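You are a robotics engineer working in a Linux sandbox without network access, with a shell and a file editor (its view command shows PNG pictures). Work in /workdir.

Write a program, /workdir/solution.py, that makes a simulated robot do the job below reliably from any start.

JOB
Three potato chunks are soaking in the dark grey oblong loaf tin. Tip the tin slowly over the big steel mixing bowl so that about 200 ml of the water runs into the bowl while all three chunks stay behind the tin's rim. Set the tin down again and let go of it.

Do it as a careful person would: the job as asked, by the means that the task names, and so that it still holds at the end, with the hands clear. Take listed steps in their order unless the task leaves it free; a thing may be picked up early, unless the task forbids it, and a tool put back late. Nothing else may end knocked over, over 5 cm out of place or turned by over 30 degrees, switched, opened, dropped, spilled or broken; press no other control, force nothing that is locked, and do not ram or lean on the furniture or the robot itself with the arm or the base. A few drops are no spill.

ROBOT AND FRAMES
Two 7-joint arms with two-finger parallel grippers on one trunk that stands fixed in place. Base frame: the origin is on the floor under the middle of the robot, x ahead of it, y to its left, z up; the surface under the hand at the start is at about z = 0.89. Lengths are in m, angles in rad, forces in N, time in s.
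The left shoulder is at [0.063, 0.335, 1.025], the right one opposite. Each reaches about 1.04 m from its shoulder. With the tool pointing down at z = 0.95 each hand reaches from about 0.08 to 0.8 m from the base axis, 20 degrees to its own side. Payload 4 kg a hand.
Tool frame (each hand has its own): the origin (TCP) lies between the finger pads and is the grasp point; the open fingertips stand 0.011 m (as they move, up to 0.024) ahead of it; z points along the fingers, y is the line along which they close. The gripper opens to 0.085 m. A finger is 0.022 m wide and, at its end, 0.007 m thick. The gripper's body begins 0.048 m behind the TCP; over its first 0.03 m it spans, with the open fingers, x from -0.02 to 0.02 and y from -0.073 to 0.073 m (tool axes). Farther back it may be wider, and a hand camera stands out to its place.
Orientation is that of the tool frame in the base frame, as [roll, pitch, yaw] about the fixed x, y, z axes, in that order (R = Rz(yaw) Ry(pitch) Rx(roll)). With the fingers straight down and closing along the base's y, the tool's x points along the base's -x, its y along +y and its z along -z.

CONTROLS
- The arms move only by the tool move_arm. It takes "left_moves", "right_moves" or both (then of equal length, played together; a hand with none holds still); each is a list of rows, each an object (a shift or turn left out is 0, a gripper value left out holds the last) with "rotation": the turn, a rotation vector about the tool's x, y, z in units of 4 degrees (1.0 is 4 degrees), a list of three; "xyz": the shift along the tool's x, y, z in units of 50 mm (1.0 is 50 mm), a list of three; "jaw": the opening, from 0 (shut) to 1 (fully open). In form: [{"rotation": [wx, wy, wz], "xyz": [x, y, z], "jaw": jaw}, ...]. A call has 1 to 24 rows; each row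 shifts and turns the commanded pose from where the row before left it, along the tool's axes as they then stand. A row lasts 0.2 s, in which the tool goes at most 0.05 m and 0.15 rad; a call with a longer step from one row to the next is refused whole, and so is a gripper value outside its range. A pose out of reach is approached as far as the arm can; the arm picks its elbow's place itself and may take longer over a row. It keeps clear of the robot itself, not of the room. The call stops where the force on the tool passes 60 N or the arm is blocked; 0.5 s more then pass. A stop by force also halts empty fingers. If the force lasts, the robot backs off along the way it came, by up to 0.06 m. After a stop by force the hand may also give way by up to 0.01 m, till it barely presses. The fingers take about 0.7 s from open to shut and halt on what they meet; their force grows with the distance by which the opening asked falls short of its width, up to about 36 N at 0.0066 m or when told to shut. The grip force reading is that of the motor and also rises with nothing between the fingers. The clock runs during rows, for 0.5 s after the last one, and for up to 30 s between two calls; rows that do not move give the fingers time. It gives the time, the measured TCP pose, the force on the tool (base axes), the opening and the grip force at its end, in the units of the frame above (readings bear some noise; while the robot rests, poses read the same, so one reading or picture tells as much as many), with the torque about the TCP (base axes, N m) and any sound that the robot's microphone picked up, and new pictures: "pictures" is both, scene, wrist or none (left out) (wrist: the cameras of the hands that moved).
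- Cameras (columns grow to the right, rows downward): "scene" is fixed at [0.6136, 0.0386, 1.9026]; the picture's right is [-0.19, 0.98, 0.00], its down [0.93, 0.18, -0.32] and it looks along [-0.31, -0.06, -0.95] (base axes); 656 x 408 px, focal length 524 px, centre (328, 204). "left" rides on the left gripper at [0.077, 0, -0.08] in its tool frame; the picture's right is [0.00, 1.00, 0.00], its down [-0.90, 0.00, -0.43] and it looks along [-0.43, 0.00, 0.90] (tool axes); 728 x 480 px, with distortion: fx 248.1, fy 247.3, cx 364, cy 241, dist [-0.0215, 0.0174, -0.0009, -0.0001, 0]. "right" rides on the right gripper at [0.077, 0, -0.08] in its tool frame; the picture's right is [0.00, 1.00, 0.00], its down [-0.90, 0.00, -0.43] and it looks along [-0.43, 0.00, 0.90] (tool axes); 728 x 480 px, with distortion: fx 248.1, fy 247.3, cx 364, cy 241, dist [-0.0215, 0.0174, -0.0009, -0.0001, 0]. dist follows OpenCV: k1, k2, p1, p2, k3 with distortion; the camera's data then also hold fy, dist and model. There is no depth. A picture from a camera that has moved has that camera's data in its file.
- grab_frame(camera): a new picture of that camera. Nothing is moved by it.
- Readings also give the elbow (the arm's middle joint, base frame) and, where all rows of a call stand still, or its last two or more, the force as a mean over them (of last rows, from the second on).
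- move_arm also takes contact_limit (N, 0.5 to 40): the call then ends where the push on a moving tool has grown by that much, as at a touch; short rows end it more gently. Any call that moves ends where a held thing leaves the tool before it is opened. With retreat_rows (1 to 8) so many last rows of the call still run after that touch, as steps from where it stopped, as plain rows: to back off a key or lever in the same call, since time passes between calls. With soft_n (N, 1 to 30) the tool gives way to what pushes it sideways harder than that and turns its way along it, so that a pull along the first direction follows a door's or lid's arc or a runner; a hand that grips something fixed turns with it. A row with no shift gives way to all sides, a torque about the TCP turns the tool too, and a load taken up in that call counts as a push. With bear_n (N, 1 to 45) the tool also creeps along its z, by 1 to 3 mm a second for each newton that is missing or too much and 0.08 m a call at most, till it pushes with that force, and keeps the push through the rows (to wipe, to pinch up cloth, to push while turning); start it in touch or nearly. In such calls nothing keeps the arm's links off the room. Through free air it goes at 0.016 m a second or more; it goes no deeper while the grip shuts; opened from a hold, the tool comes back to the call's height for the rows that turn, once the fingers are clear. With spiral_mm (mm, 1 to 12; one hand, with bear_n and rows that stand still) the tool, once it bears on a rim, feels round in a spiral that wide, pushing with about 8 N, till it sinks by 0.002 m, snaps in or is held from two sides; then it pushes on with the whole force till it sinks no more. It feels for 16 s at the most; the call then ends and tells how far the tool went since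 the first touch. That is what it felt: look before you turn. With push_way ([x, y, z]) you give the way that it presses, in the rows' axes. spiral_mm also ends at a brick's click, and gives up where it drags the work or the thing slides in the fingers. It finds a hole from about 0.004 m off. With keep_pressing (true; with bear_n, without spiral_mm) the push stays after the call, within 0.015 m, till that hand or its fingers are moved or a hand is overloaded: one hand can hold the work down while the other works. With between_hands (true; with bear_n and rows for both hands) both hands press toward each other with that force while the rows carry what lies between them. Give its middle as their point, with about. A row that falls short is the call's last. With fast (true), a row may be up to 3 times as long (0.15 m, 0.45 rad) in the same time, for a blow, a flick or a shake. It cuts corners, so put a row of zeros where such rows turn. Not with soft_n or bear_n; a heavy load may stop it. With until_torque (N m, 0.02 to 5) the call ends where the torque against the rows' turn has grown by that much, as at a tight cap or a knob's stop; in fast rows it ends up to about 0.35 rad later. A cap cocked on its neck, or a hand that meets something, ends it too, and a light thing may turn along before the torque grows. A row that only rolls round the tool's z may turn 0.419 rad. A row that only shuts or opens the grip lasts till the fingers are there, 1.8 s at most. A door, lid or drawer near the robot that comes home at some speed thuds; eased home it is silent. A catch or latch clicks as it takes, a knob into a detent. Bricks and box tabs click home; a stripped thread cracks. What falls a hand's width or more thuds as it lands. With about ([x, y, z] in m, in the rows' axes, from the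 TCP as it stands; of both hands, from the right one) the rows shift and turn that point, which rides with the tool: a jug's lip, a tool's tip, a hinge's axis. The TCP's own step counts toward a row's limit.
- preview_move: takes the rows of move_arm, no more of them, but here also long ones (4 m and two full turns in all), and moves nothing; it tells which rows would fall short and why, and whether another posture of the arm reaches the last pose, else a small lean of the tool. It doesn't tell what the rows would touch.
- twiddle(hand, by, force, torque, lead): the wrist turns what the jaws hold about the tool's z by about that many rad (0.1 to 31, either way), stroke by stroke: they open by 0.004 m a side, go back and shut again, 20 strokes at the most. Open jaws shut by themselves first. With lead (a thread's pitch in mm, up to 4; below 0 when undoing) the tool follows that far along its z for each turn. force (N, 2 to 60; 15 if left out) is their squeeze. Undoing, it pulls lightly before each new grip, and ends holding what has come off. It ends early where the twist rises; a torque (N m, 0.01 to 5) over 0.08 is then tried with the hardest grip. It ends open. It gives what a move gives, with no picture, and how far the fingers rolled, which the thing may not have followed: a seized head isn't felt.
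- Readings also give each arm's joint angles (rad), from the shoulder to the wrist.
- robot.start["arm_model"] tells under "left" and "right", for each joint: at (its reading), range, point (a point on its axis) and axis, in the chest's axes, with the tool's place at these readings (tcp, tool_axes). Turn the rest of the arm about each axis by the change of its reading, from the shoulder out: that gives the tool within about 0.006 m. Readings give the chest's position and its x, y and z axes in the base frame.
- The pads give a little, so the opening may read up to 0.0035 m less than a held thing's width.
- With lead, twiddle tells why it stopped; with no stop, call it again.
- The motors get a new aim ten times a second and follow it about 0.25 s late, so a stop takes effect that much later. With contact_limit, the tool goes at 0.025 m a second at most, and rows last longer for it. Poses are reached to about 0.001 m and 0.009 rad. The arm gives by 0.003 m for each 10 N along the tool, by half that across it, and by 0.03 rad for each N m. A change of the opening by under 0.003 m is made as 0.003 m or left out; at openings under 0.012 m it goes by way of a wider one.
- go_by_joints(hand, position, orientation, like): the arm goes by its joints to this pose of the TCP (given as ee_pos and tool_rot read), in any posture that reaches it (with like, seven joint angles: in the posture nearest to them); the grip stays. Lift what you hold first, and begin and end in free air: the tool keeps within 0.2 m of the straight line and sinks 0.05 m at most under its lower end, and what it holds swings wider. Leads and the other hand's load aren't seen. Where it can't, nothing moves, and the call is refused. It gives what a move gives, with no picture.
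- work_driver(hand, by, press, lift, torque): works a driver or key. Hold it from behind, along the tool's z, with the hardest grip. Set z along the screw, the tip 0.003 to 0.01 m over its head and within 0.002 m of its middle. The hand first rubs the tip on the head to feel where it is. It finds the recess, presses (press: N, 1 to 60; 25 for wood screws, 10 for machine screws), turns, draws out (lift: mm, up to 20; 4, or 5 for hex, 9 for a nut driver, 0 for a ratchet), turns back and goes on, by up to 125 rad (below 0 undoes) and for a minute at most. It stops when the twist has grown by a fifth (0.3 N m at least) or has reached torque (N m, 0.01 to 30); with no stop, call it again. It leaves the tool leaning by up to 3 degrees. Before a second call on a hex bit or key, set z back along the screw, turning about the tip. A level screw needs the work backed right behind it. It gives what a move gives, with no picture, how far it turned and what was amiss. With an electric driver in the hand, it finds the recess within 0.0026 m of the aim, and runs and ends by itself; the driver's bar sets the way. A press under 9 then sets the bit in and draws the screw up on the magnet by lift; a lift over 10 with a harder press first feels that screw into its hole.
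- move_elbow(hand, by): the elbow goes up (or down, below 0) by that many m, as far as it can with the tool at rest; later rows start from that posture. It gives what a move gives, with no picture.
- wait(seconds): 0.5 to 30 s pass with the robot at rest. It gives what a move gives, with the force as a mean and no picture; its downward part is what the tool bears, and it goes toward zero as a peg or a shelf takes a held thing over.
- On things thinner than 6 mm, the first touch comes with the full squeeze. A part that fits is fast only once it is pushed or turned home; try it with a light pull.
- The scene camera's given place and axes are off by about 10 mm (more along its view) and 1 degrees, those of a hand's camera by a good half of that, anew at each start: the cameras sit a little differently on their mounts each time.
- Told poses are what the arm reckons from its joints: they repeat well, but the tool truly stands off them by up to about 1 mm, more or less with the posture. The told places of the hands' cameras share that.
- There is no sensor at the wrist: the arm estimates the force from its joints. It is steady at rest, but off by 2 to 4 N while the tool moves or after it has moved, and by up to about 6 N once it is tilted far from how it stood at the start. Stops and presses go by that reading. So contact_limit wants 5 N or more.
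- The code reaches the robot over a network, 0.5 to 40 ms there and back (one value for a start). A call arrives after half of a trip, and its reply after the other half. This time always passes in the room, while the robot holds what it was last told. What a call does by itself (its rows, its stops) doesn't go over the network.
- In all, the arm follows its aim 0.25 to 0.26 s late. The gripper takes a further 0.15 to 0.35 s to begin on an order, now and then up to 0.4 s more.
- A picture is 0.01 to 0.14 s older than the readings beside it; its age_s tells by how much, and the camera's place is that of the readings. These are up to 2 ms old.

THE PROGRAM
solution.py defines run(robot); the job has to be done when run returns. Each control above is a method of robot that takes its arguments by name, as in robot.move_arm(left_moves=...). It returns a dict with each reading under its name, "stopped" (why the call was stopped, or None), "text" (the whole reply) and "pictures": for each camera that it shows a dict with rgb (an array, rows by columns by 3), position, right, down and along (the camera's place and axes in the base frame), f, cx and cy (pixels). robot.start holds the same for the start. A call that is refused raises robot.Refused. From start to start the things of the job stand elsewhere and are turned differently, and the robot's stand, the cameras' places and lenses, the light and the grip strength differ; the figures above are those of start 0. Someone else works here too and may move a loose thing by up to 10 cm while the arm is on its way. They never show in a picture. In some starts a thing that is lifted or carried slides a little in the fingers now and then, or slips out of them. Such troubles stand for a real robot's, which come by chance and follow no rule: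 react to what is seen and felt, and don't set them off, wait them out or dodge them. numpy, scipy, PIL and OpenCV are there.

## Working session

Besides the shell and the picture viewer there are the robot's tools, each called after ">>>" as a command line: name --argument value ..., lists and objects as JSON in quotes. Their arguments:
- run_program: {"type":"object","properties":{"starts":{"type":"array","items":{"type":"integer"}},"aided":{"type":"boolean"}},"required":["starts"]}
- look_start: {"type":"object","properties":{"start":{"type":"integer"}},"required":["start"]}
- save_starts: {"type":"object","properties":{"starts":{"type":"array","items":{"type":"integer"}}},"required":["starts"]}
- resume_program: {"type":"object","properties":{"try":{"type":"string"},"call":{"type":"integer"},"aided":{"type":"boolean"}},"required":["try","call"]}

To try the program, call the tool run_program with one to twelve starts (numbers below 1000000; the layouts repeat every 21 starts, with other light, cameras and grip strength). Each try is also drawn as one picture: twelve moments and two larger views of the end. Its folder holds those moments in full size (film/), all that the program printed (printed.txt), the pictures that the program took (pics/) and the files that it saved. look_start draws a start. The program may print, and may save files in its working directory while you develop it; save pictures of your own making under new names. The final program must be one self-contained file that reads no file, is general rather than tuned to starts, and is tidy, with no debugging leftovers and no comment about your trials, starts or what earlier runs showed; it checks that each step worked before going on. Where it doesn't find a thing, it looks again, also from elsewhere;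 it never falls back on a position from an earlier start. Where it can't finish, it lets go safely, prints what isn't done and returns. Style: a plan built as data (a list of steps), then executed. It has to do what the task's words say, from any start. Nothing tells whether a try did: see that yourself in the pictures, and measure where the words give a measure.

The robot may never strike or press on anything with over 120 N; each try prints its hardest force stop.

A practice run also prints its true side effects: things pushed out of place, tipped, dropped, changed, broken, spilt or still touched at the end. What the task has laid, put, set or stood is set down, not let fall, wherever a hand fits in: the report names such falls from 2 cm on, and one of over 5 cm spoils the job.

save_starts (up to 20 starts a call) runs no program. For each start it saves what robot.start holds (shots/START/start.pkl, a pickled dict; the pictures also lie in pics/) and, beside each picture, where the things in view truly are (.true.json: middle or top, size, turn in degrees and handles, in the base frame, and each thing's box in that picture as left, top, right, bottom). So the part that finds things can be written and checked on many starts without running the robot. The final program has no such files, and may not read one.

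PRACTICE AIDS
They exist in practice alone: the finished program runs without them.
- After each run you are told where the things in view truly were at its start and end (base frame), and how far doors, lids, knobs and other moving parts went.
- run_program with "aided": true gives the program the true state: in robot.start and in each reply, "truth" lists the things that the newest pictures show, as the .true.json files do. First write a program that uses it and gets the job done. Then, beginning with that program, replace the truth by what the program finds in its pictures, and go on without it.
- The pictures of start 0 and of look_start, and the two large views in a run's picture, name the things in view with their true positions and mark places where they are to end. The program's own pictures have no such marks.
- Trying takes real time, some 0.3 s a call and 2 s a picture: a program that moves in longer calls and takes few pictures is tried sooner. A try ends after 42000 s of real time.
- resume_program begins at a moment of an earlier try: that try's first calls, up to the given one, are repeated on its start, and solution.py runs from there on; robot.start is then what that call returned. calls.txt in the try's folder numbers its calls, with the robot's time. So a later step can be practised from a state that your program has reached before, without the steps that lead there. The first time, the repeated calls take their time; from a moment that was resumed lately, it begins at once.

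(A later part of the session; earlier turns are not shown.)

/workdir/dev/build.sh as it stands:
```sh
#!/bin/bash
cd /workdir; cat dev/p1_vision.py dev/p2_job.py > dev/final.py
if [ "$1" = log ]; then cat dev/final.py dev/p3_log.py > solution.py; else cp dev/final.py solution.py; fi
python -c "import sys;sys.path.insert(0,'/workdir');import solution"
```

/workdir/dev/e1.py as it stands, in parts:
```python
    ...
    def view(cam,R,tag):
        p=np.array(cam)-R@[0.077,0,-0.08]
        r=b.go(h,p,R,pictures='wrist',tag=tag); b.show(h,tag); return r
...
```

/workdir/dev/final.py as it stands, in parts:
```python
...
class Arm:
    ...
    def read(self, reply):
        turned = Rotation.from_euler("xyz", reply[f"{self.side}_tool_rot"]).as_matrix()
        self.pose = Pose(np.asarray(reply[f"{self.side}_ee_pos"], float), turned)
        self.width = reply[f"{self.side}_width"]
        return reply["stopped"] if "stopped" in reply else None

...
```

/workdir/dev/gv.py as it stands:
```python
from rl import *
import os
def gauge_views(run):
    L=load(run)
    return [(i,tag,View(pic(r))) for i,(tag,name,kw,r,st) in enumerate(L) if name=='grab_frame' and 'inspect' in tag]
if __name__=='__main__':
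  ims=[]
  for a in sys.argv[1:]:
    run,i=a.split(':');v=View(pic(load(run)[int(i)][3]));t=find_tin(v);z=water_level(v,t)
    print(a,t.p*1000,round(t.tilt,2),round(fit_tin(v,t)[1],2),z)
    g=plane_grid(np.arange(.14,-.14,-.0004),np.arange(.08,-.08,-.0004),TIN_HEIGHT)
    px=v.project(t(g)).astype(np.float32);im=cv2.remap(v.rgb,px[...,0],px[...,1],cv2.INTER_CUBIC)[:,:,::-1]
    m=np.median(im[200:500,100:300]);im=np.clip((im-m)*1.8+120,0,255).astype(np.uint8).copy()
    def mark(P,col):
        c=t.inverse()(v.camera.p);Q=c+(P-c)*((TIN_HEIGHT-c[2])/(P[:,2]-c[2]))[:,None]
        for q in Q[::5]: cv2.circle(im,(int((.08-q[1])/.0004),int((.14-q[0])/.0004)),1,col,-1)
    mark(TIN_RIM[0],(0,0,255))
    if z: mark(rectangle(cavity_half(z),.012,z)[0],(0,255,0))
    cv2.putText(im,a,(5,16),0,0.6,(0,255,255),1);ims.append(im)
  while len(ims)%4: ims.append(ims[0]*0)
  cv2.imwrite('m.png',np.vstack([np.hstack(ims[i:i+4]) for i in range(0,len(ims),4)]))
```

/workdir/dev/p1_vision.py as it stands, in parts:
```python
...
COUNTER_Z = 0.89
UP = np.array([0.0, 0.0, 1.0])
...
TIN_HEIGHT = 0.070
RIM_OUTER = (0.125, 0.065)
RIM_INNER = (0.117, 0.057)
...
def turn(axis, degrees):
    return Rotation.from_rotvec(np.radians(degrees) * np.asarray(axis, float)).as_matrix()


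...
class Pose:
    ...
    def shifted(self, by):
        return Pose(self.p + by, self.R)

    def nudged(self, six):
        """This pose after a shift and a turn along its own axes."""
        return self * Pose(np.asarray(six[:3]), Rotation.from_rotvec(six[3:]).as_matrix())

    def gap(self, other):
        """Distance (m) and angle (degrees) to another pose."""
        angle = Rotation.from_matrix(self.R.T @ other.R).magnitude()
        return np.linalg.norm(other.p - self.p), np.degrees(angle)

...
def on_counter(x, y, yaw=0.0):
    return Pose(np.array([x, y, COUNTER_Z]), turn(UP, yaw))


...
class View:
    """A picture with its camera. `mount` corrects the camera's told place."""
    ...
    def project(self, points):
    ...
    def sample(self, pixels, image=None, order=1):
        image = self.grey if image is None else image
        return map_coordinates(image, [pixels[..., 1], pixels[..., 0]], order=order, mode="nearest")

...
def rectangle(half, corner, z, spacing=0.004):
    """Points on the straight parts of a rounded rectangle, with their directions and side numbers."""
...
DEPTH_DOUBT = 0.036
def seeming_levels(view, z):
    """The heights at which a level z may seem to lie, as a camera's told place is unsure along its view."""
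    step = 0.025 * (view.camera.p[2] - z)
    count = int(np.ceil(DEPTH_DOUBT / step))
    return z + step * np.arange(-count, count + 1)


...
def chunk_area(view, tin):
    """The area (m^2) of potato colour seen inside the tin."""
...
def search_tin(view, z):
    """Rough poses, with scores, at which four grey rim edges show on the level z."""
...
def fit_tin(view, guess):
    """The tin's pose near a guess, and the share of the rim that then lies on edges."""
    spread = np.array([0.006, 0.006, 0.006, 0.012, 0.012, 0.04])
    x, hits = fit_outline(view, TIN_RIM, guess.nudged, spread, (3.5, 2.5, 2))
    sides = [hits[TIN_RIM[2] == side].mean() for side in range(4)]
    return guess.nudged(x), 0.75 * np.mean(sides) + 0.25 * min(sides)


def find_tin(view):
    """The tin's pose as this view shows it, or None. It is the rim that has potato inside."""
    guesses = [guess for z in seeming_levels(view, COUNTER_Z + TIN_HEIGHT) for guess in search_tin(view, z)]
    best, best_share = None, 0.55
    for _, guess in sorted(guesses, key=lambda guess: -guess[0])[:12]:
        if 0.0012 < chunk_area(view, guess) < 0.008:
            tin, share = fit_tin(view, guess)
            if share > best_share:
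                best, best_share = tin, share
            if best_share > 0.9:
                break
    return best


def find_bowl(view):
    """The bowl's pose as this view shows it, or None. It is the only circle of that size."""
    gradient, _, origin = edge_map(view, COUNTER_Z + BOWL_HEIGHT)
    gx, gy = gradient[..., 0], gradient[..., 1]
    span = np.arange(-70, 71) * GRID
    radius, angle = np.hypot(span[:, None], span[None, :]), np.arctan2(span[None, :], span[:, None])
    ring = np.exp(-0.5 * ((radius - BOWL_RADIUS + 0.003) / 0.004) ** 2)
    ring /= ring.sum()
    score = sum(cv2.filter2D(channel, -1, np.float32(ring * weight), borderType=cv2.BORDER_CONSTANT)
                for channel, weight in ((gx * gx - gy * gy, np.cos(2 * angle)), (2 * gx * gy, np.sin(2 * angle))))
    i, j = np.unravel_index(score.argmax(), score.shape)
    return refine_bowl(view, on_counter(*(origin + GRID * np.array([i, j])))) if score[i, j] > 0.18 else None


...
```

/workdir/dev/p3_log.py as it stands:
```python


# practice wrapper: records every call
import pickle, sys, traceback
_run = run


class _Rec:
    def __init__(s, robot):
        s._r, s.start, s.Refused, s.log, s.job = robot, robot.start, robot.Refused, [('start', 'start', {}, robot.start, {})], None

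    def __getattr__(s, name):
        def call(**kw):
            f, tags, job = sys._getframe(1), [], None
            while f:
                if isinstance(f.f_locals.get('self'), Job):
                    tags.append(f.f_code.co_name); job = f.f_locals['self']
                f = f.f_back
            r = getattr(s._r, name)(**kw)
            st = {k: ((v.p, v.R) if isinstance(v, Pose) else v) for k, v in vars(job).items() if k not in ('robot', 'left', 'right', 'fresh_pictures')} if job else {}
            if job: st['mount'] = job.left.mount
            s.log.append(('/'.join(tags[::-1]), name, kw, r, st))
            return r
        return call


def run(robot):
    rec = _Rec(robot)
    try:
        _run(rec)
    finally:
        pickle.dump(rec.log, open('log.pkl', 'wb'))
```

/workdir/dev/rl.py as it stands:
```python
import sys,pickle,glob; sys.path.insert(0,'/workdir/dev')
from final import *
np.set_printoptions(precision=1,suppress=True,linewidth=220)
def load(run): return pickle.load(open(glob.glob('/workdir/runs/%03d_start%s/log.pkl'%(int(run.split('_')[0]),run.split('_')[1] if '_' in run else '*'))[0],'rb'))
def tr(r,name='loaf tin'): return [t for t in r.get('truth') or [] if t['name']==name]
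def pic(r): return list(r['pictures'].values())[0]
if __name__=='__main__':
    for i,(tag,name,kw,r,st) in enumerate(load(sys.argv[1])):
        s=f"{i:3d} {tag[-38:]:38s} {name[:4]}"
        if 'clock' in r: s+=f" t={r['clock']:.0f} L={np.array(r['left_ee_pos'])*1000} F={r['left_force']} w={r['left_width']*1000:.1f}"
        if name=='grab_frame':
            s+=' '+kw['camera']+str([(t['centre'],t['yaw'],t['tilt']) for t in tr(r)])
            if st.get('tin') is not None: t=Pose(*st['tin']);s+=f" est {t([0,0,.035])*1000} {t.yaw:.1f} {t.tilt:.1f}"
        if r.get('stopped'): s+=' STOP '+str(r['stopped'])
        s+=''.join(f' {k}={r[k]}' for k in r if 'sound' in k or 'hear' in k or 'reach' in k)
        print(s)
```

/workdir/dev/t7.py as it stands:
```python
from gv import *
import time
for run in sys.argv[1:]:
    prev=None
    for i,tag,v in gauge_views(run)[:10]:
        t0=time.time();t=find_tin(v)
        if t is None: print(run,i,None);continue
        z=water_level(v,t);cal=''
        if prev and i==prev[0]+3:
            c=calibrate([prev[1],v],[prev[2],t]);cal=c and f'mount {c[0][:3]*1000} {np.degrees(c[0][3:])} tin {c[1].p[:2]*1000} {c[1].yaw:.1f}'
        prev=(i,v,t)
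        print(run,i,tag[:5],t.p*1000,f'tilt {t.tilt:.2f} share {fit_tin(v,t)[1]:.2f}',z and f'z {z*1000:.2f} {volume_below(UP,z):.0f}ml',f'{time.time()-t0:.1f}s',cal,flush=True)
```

View /workdir/dev/m.png

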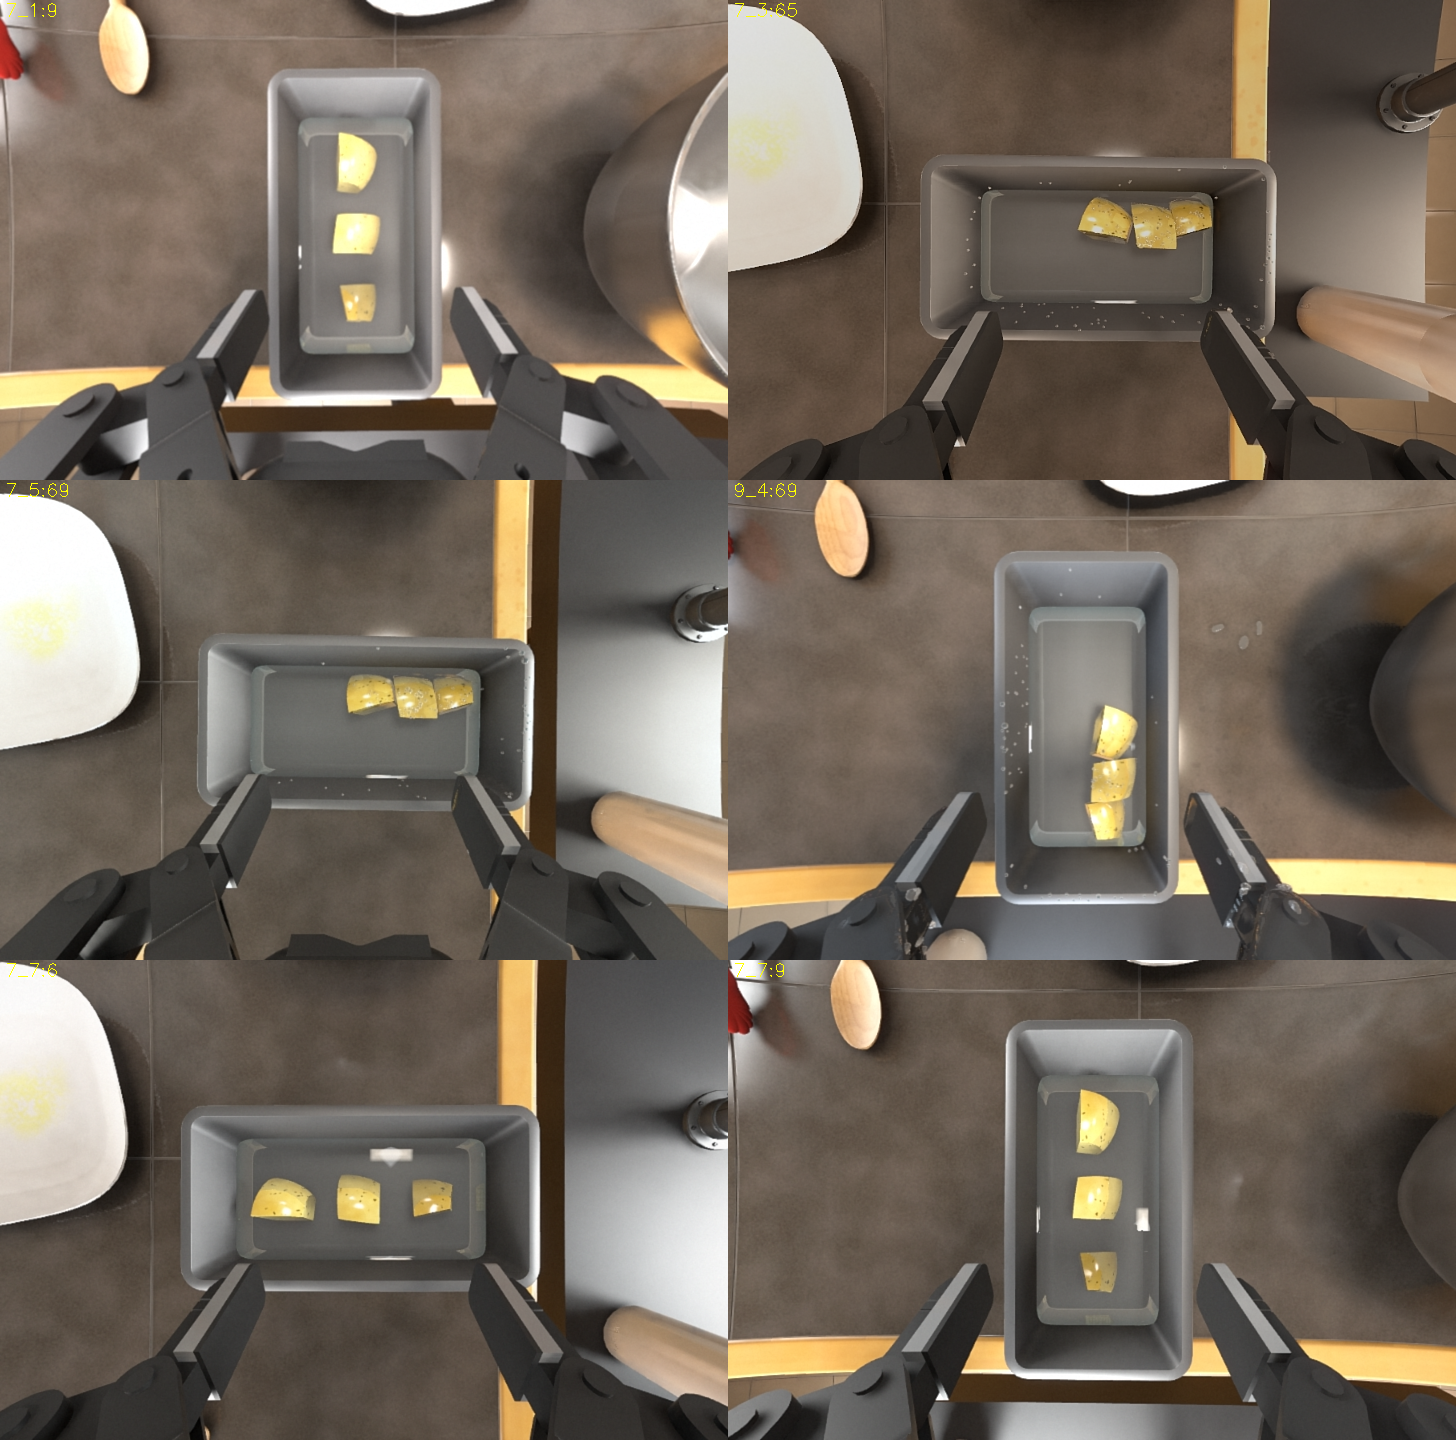

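```bash
cd /workdir/dev && cat > u1.py <<'E'
from gv import *
import time,itertools
def allviews():
    for run in ['6_0','7_1','7_3','7_4','7_5','7_6','7_7','8_3','9_4']:
        for i,tag,v in gauge_views(run)[:6]: yield f'{run}:{i}',v
if __name__=='__main__':
  for n,(a,v) in enumerate(allviews()):
    if n%2!=int(sys.argv[1]): continue
    t=find_tin(v)
    if t is None: print(a,None); continue
    t0=time.time();res=[]
    sight=v.camera.p-t([0,0,.07])
    base=on_counter(*t.p[:2],t.yaw);base.p[2]=t.p[2]
    for s in np.arange(-.09,.091,.03):
        for dx,dy in itertools.product((-.006,0,.006),(-.004,0,.004)):
            p,sh=fit_tin(v,base.shifted(s*sight).nudged([dx,dy,0,0,0,0]));res.append((sh,p))
    res.sort(key=lambda r:-r[0]);out=[]
    for sh,p in res:
        if all(p.gap(q)[0]>.002 for _,q in out): out.append((sh,p))
    print(a,f'{time.time()-t0:.1f}s first',t.p*1000,' | '.join(f'{sh:.2f} {p.p*1000} t{p.tilt:.1f}' for sh,p in out[:3]),flush=True)
E
python u1.py 0 > o0 & python u1.py 1 > o1; wait; cat o0 o1 | sort -V
```

```text
6_0:6 2.2s first [428.5 175.2 893.6] 0.80 [428.5 175.2 893.6] t0.7 | 0.62 [436.1 175.  893.8] t0.5 | 0.55 [421.  175.2 893.3] t0.8
6_0:9 2.2s first [421.3 169.7 890.9] 0.95 [424.2 168.3 893.7] t0.6 | 0.65 [416.8 168.2 893.6] t0.5 | 0.59 [423.2 172.3 882.2] t0.8
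6_0:53 2.2s first [428.4 175.6 894. ] 0.81 [427.9 175.5 893.5] t0.7 | 0.64 [423.8 177.6 887.8] t1.2 | 0.62 [435.6 175.3 893.8] t0.5
6_0:56 1.9s first [423.9 168.4 893.6] 0.95 [423.9 168.4 893.6] t0.6 | 0.67 [431.5 168.5 893.8] t0.7 | 0.66 [416.5 168.4 893.5] t0.5
7_1:6 2.3s first [483.3 167.9 891.6] 0.86 [483.3 167.9 891.6] t0.2 | 0.70 [483.6 172.2 880. ] t0.1 | 0.64 [476.2 167.8 891.4] t0.2
7_1:9 2.7s first [490.8 177.4 878.8] 0.91 [482.  172.5 891.5] t0.4 | 0.73 [489.2 172.7 891.4] t0.2 | 0.72 [490.8 177.4 878.8] t0.3
7_1:64 2.3s first [482.6 167.3 891.6] 0.77 [482.5 167.3 891.6] t0.1 | 0.65 [482.8 171.2 880. ] t0.5 | 0.63 [489.8 167.3 891.4] t0.1
7_1:67 2.3s first [481.1 171.8 891.7] 0.89 [481.1 171.8 891.7] t0.1 | 0.70 [481.3 167.8 880. ] t0.1 | 0.69 [488.3 172.  891.5] t0.2
7_3:6 2.3s first [427.2 225.2 902.3] 0.87 [427.2 225.2 902.3] t0.5 | 0.63 [427.2 229.1 891.5] t0.5 | 0.63 [420.1 225.3 902.1] t0.5
7_3:9 2.2s first [425.4 217.1 902.3] 0.96 [425.4 217.1 902.3] t0.5 | 0.69 [418.2 217.  902.1] t0.4 | 0.68 [432.6 217.2 902.5] t0.6
7_3:65 2.6s first [410.7 234.5 879.9] 0.73 [410.7 234.3 879.8] t0.2 | 0.67 [404.7 229.1 870.8] t2.3 | 0.63 [404.8 237.6 870.8] t2.5
7_3:68 2.3s first [425.2 217.6 902.2] 0.92 [425.2 217.6 902.2] t0.5 | 0.66 [432.4 217.5 902.3] t0.5 | 0.65 [418.  217.5 902.1] t0.5
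7_4:6 2.2s first [429.8 128.1 896.7] 0.88 [433.3 126.1 901.8] t0.2 | 0.64 [433.4 133.6 901.8] t0.1 | 0.63 [426.1 126.1 901.7] t0.2
7_4:9 2.2s first [423.5 123.4 901.7] 0.99 [423.5 123.4 901.7] t0.3 | 0.79 [426.7 125.3 896.7] t0.7 | 0.78 [419.3 125.5 896.6] t1.0
7_5:6 2.4s first [482.3 170.1 892. ] 0.76 [482.3 170.1 892. ] t0.6 | 0.68 [478.8 174.5 879.4] t0.3 | 0.66 [474.4 174.5 879.5] t0.3
7_5:9 2.3s first [479.5 172.3 891.8] 0.98 [479.5 172.3 891.8] t0.3 | 0.76 [479.7 176.1 880. ] t0.5 | 0.75 [471.1 176.9 879.1] t0.5
7_5:69 2.7s first [471.3 174.3 879.5] 0.86 [479.8 170.3 892.1] t0.2 | 0.78 [471.3 174.3 879.4] t0.5 | 0.73 [475.8 172.5 886.4] t1.1
7_5:72 2.3s first [477.  172.  891.8] 0.99 [477.  172.  891.7] t0.3 | 0.79 [468.6 176.5 879.4] t0.6 | 0.74 [468.5 168.4 879.5] t0.4
7_6:6 2.5s first [478.8 167.3 909.3] 0.87 [478.8 167.3 909.2] t0.3 | 0.76 [471.7 167.2 909.2] t0.3 | 0.70 [472.2 171.1 898.4] t0.8
7_6:9 2.5s first [482.4 168.1 909.3] 0.78 [487.  169.9 904.3] t0.5 | 0.75 [482.4 168.1 909.3] t0.4 | 0.70 [489.7 168.2 909.1] t0.5
7_6:12 2.4s first [480.6 168.9 909.7] 0.87 [480.6 168.9 909.7] t0.6 | 0.70 [471.  170.9 898.6] t0.3 | 0.68 [475.7 169.7 905.7] t2.0
7_6:15 2.3s first [483.9 169.6 909.2] 0.96 [483.9 169.6 909.2] t0.3 | 0.80 [475.  172.2 898.4] t0.5 | 0.73 [483.  172.6 898.7] t0.9
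7_6:18 2.7s first [477.9 166.  909. ] 0.85 [477.8 165.9 909. ] t0.2 | 0.72 [473.4 166.5 907.8] t1.6 | 0.67 [466.6 165.9 908.7] t0.5
7_6:21 2.6s first [481.1 166.6 909.1] 0.96 [481.1 166.6 909.1] t0.4 | 0.79 [475.3 171.5 898.1] t0.6 | 0.74 [476.  167.5 908.3] t0.9
7_7:6 2.8s first [482.3 124.3 900. ] 0.86 [477.9 122.2 904.4] t0.4 | 0.72 [474.  124.3 899.1] t0.6 | 0.70 [481.4 123.9 899.1] t0.7
7_7:9 2.5s first [478.5 118.6 901.9] 0.94 [476.9 118.3 904.6] t0.6 | 0.69 [477.  122.3 894.1] t0.2 | 0.66 [484.1 118.3 904.5] t0.6
7_7:12 2.4s first [478.7 123.6 904.3] 0.87 [478.7 123.6 904.3] t0.5 | 0.67 [477.2 126.8 893.8] t1.0 | 0.66 [478.4 127.8 904.9] t1.0
7_7:15 2.5s first [478.3 119.5 904.9] 0.98 [478.3 119.5 904.9] t0.4 | 0.70 [476.8 122.7 894.4] t0.5 | 0.69 [485.4 119.6 905. ] t0.2
7_7:18 2.9s first [459.2 134.3 875.8] 0.77 [457.5 130.1 885. ] t0.6 | 0.71 [465.  130.2 885.5] t0.9 | 0.61 [464.4 134.4 877.5] t1.5
7_7:21 2.6s first [479.8 119.4 898.9] 0.73 [482.9 117.1 904.1] t0.4 | 0.71 [472.5 119.5 898.7] t1.0 | 0.71 [479.8 119.4 898.9] t0.7
9_4:6 2.1s first [433.5 125.7 902. ] 0.88 [433.3 126.2 901.6] t0.1 | 0.69 [436.7 127.9 896.7] t1.3 | 0.63 [426.2 126.2 901.6] t0.1
9_4:9 2.2s first [423.5 123.4 901.4] 0.99 [423.5 123.4 901.4] t0.3 | 0.78 [414.8 127.8 889.8] t0.4 | 0.74 [414.9 119.8 889.9] t0.2
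9_4:66 2.3s first [433.5 126.5 901.8] 0.88 [433.5 126.4 901.8] t0.1 | 0.64 [440.6 126.4 901.7] t0.1 | 0.63 [426.3 126.4 901.9] t0.1
9_4:69 2.6s first [404.2 134.5 875.2] 0.72 [404.2 134.5 875.1] t1.0 | 0.64 [410.6 130.3 883.2] t1.7 | 0.64 [415.3 128.3 890.2] t0.4
```

```bash
cd /workdir/dev && python - <<'E'
s=open('p1_vision.py').read()
a=s.index('def find_tin(view):');b=s.index('def find_bowl(view):')
s=s[:a]+'''def snap_tin(view, guess):
    """The pose near a rough guess, at any distance from the camera, at which all eight rim edges show best."""
    sight = guess([0, 0, TIN_HEIGHT]) - view.camera.p
    pixel = np.linalg.norm(sight) / view.picture["f"]
    across = np.arange(-0.19, 0.19, 0.0005)
    shifts = np.arange(-0.03, 0.03, 0.0004)
    scales = (guess.p[2] + TIN_HEIGHT - view.camera.p[2]) / (
        COUNTER_Z + TIN_HEIGHT - view.camera.p[2] + np.linspace(-1, 1, 81) * DEPTH_DOUBT)
    best_score, best = -np.inf, guess
    for yaw in np.radians(np.arange(-4.5, 4.6, 0.5)):
        rim = guess.nudged([0, 0, TIN_HEIGHT, 0, 0, yaw])
        tables = []
        for axis in (0, 1):
            points = np.zeros((len(across), 30, 3))
            points[..., axis] = across[:, None]
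            points[..., 1 - axis] = np.linspace(-1, 1, 30) * (RIM_INNER[1 - axis] - 0.018)
            width = 0.6 * pixel / 0.0005
            slope = gaussian_filter1d(view.sample(view.project(rim(points))), width, axis=0, order=1) * width
            lines = np.sqrt(np.abs(np.tanh(slope / 4).mean(axis=1)))
            edges = np.outer([1, -1], [RIM_INNER[axis], RIM_OUTER[axis]]).ravel()
            tables.append(np.interp(shifts[:, None] + scales[:, None, None] * edges, across, lines).sum(axis=2))
        scores = sum(table.max(axis=1) for table in tables)
        row = scores.argmax()
        if scores[row] > best_score:
            seen = rim([shifts[table[row].argmax()] for table in tables] + [0])
            best_score = scores[row]
            best = Pose(view.camera.p + (seen - view.camera.p) / scales[row] - TIN_HEIGHT * UP, rim.R)
    return best


def find_tin(view):
    """The tin's pose as this view shows it, or None. It is the rim that has potato inside."""
    guesses = [guess for z in seeming_levels(view, COUNTER_Z + TIN_HEIGHT) for guess in search_tin(view, z)]
    best, best_share = None, 0.55
    tried = []
    for _, guess in sorted(guesses, key=lambda guess: -guess[0])[:20]:
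        if any(np.all(np.less(guess.gap(other), (0.02, 2))) for other in tried):
            continue
        tried.append(guess)
        if 0.0012 < chunk_area(view, guess) < 0.008:
            tin, share = fit_tin(view, snap_tin(view, guess))
            if share > best_share:
                best, best_share = tin, share
            if best_share > 0.85:
                break
    return best


'''+s[b:]
open('p1_vision.py','w').write(s)
E
./build.sh log; cd /workdir/dev; python t7.py 6_0 7_1 7_3 7_4 7_5 > o0 & python t7.py 7_6 7_7 8_3 9_4 > o1; wait; cat o0 o1
```

```text
6_0 6 gauge [428.4 175.2 893.6] tilt 0.74 share 0.73 z 35.82 683ml 2.8s 
6_0 9 gauge [424.2 168.3 893.7] tilt 0.58 share 0.94 z 35.84 683ml 1.9s mount [-3.1 -3.7  3.6] [ 0.4  0.4 -0. ] tin [429.6 169.6] 0.0
6_0 53 confi [427.9 175.5 893.5] tilt 0.67 share 0.76 z 26.96 491ml 3.1s 
6_0 56 confi [423.9 168.4 893.6] tilt 0.57 share 0.95 z 27.15 495ml 1.9s mount [-3.  -3.6  3.5] [ 0.4  0.3 -0. ] tin [429.4 169.9] -0.3
7_1 6 gauge [483.3 167.9 891.6] tilt 0.20 share 0.86 z 32.78 616ml 1.9s 
7_1 9 gauge [482.  172.5 891.5] tilt 0.37 share 0.91 z 32.60 612ml 1.9s mount [2.9 1.8 1.5] [0. 0. 0.] tin [480.3 170. ] 0.8
7_1 64 confi [482.5 167.3 891.6] tilt 0.11 share 0.77 z 30.09 557ml 3.0s 
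7_1 67 confi [481.1 171.8 891.7] tilt 0.12 share 0.89 z 29.96 555ml 1.9s mount [2.9 2.  1.6] [ 0.1  0.  -0. ] tin [479.6 168.8] 0.4
7_3 6 gauge [427.2 225.2 902.3] tilt 0.55 share 0.87 z 31.08 579ml 1.9s 
7_3 9 gauge [425.4 217.1 902.3] tilt 0.55 share 0.96 z 31.13 580ml 1.9s mount [-4.7 -6.  12.3] [-0.3  0.4  0. ] tin [430.2 220.2] -0.1
7_3 65 confi [426.7 225.5 902.1] tilt 0.41 share 0.87 z 22.54 398ml 1.8s 
7_3 68 confi [425.2 217.6 902.2] tilt 0.55 share 0.92 z 22.64 400ml 1.8s mount [-4.4 -6.  12.1] [-0.3  0.3 -0. ] tin [429.9 220.6] -0.4
7_4 6 gauge [433.3 126.1 901.8] tilt 0.19 share 0.88 z 35.93 685ml 1.7s 
7_4 9 gauge [423.5 123.4 901.7] tilt 0.31 share 0.99 z 36.23 692ml 1.8s mount [ 2.7 -5.5 11.7] [0.2 0.2 0. ] tin [429.8 119.9] -0.1
7_5 6 gauge [482.3 170.1 892. ] tilt 0.55 share 0.76 z 34.51 654ml 2.6s 
7_5 9 gauge [479.5 172.3 891.8] tilt 0.27 share 0.98 z 34.34 650ml 1.9s mount [ 0.8 -1.   1.9] [-0.1  0.3  0. ] tin [479.8 170. ] -0.5
7_5 69 confi [479.8 170.3 892.1] tilt 0.23 share 0.85 z 26.76 486ml 1.9s 
7_5 72 confi [477.  172.  891.7] tilt 0.33 share 0.99 z 27.75 507ml 1.9s mount [ 1.3 -1.1  1.9] [-0.1  0.2 -0. ] tin [477.7 169.7] -1.3
7_6 6 gauge [478.8 167.3 909.3] tilt 0.32 share 0.87 z 33.75 637ml 1.9s 
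7_6 9 gauge [482.4 168.1 909.3] tilt 0.45 share 0.75 z 33.49 631ml 3.0s mount [-1.   3.3 19.2] [ 0.2 -0.1  0. ] tin [479.9 169.7] 0.3
7_6 12 gauge [480.6 168.9 909.7] tilt 0.56 share 0.87 z 33.28 627ml 2.1s mount [-0.2  3.1 19.4] [ 0.2 -0.2  0. ] tin [480.2 169.4] 0.3
7_6 15 gauge [483.9 169.6 909.2] tilt 0.31 share 0.96 z 33.31 627ml 2.2s mount [-0.6  3.2 19.4] [ 0.3 -0.2  0.1] tin [480.5 169.3] 0.3
7_6 18 gauge [477.8 165.9 909. ] tilt 0.24 share 0.85 z 33.71 636ml 3.2s mount [-1.   3.  19.3] [ 0.2 -0.1  0. ] tin [480.6 169.4] 0.4
7_6 21 gauge [481.1 166.6 909.1] tilt 0.41 share 0.96 z 33.09 622ml 2.1s mount [-0.6  2.9 19.2] [ 0.2 -0.1  0. ] tin [480.3 169.5] 0.4
7_6 24 gauge [479.2 167.4 909.2] tilt 0.49 share 0.88 z 33.39 629ml 1.9s mount [ 0.2  2.9 19. ] [ 0.2 -0.3  0. ] tin [480.4 169.3] 0.4
7_6 27 gauge [482.6 167.8 909.4] tilt 0.37 share 0.97 z 33.26 626ml 1.9s mount [-0.3  3.1 19.1] [ 0.3 -0.3  0. ] tin [480.8 169.2] 0.4
7_7 6 gauge [477.9 122.2 904.4] tilt 0.40 share 0.86 z 31.13 580ml 1.9s 
7_7 9 gauge [476.9 118.3 904.6] tilt 0.57 share 0.94 z 30.76 572ml 1.9s mount [-0.1 -1.2 14.4] [ 0.2 -0.3  0. ] tin [479.1 120. ] -0.0
7_7 12 gauge [478.7 123.6 904.3] tilt 0.51 share 0.87 z 31.20 581ml 2.0s mount [-0.1 -1.2 14.4] [ 0.2 -0.3  0. ] tin [479.1 120.1] -0.0
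7_7 15 gauge [478.3 119.5 904.9] tilt 0.39 share 0.98 z 31.33 584ml 2.0s mount [-0.4 -1.5 14.5] [ 0.2 -0.3  0. ] tin [479.4 120. ] -0.1
7_7 18 gauge [480.5 123.5 898.9] tilt 0.42 share 0.68 z 40.67 792ml 3.4s mount [-1.9 -4.2 11.5] [0.1 0.1 0. ] tin [482.3 120.3] -0.2
7_7 21 gauge [479.8 119.3 898.8] tilt 0.90 share 0.74 z 40.77 794ml 3.2s mount [-1.7 -3.2  8.9] [-0.4  0.1  0.2] tin [482.  122.2] -0.6
7_7 27 gauge [477.8 122.3 904.6] tilt 0.47 share 0.86 z 31.03 578ml 1.8s 
7_7 30 gauge [477.  118.3 904.6] tilt 0.42 share 0.93 z 30.97 576ml 1.8s mount [-0.2 -1.6 14.5] [ 0.2 -0.3  0. ] tin [479.3 119.9] -0.0
7_7 33 gauge [478.8 123.7 904.5] tilt 0.47 share 0.89 z 31.31 584ml 2.0s mount [-0.4 -1.5 14.5] [ 0.2 -0.3  0. ] tin [479.3 120. ] -0.0
7_7 36 gauge [478.1 119.3 904.9] tilt 0.35 share 0.99 z 31.22 582ml 1.9s mount [-0.5 -1.7 14.6] [ 0.2 -0.3  0. ] tin [479.3 119.9] -0.0
9_4 6 gauge [433.3 126.2 901.6] tilt 0.08 share 0.87 z 35.75 681ml 1.8s 
9_4 9 gauge [423.5 123.4 901.4] tilt 0.30 share 0.99 z 36.08 688ml 2.1s mount [ 2.9 -5.5 11.5] [0.2 0.1 0. ] tin [430. 120.] -0.1
9_4 66 confi [433.5 126.4 901.8] tilt 0.04 share 0.87 z 28.10 515ml 2.0s 
9_4 69 confi [423.9 123.8 901.7] tilt 0.24 share 0.97 z 28.04 513ml 1.9s mount [ 3.2 -5.6 11.7] [0.2 0.  0. ] tin [430.2 120.3] -0.3
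```

```bash
cd /workdir/dev && python gv.py 7_7:18 7_7:21 7_6:9 7_7:27
```

```text
7_7:18 [480.5 123.5 898.9] 0.42 0.68 0.040669683079402025
7_7:21 [479.8 119.3 898.8] 0.9 0.74 0.04077377751446772
7_6:9 [482.4 168.1 909.3] 0.45 0.75 0.0334863608351322
7_7:27 [477.8 122.3 904.6] 0.47 0.86 0.03103128622080464
```

View /workdir/dev/m.png

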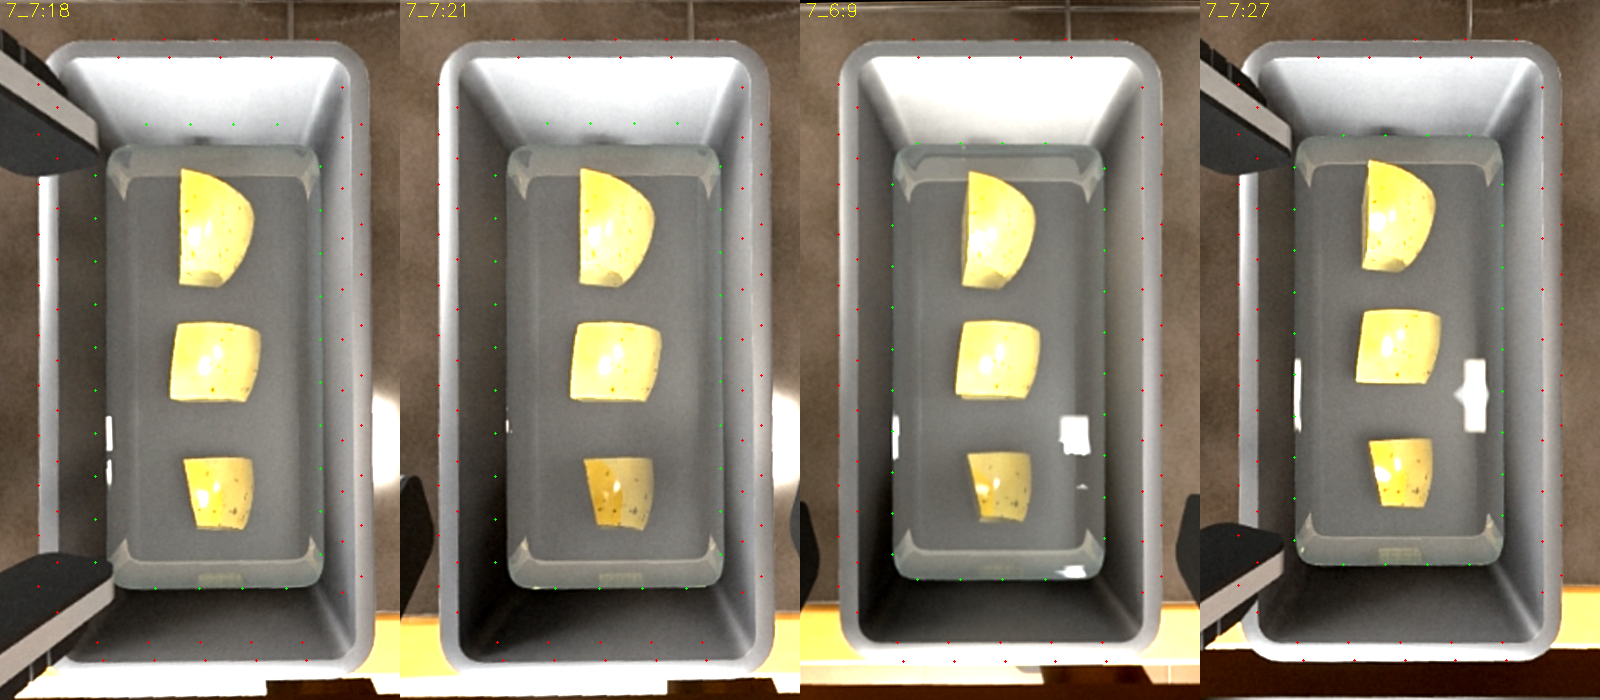

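```bash
cd /workdir/dev && cat > u2.py <<'E'
from u1 import *
from scipy.ndimage import maximum_filter1d
def prof(view,rim,axis,k=4,w=.6):
    pixel=np.linalg.norm(rim.p-view.camera.p)/view.picture['f']
    across = np.arange(-0.19, 0.19, 0.0005)
    points = np.zeros((len(across), 30, 3));points[..., axis] = across[:, None]
    points[..., 1 - axis] = np.linspace(-1, 1, 30) * (RIM_INNER[1 - axis] - 0.018)
    width = w * pixel / 0.0005
    slope = gaussian_filter1d(view.sample(view.project(rim(points))), width, axis=0, order=1) * width
    return across,np.tanh(slope/k).mean(axis=1),np.median(view.sample(view.project(rim(points))),axis=1)
W=1500;ims=[]
for a,p in [('7_7:18',(.4772,.1215,.9045)),('7_7:21',(.4765,.1175,.9045)),('7_6:9',None),('7_1:9',None),('6_0:6',None),('7_5:69',None)]:
    run,i=a.split(':');v=View(pic(load(run)[int(i)][3]));t=find_tin(v)
    if p: t,sh=fit_tin(v,Pose(np.array(p),turn(UP,t.yaw)));print(a,t.p*1000,sh)
    row=[]
    for axis in (0,1):
      x,s,g=prof(v,t.nudged([0,0,.07,0,0,0]),axis)
      for sg in (-1,1):
        im=np.full((200,380,3),255,np.uint8);c=RIM_INNER[axis]+.004
        u=lambda x:((sg*x-c)*10000+190).astype(np.int32)
        for e in (RIM_INNER[axis],RIM_OUTER[axis]): cv2.line(im,(int((e-c)*10000+190),0),(int((e-c)*10000+190),200),(0,0,255))
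        cv2.polylines(im,[np.column_stack([u(x),100-sg*s*95]).astype(np.int32)],False,(255,0,0))
        cv2.polylines(im,[np.column_stack([u(x),200-g*.78]).astype(np.int32)],False,(0,150,0))
        cv2.rectangle(im,(0,0),(379,199),0);cv2.putText(im,f'{a} ax{axis} {sg}',(3,14),0,.45,0);row.append(im)
    ims.append(np.hstack(row))
cv2.imwrite('m.png',np.vstack(ims))
E
python u2.py
```

```text
7_7:18 [476.4 121.3 904.3] 0.7983073175581626
7_7:21 [475.7 117.1 904.2] 0.8690221714058461
```

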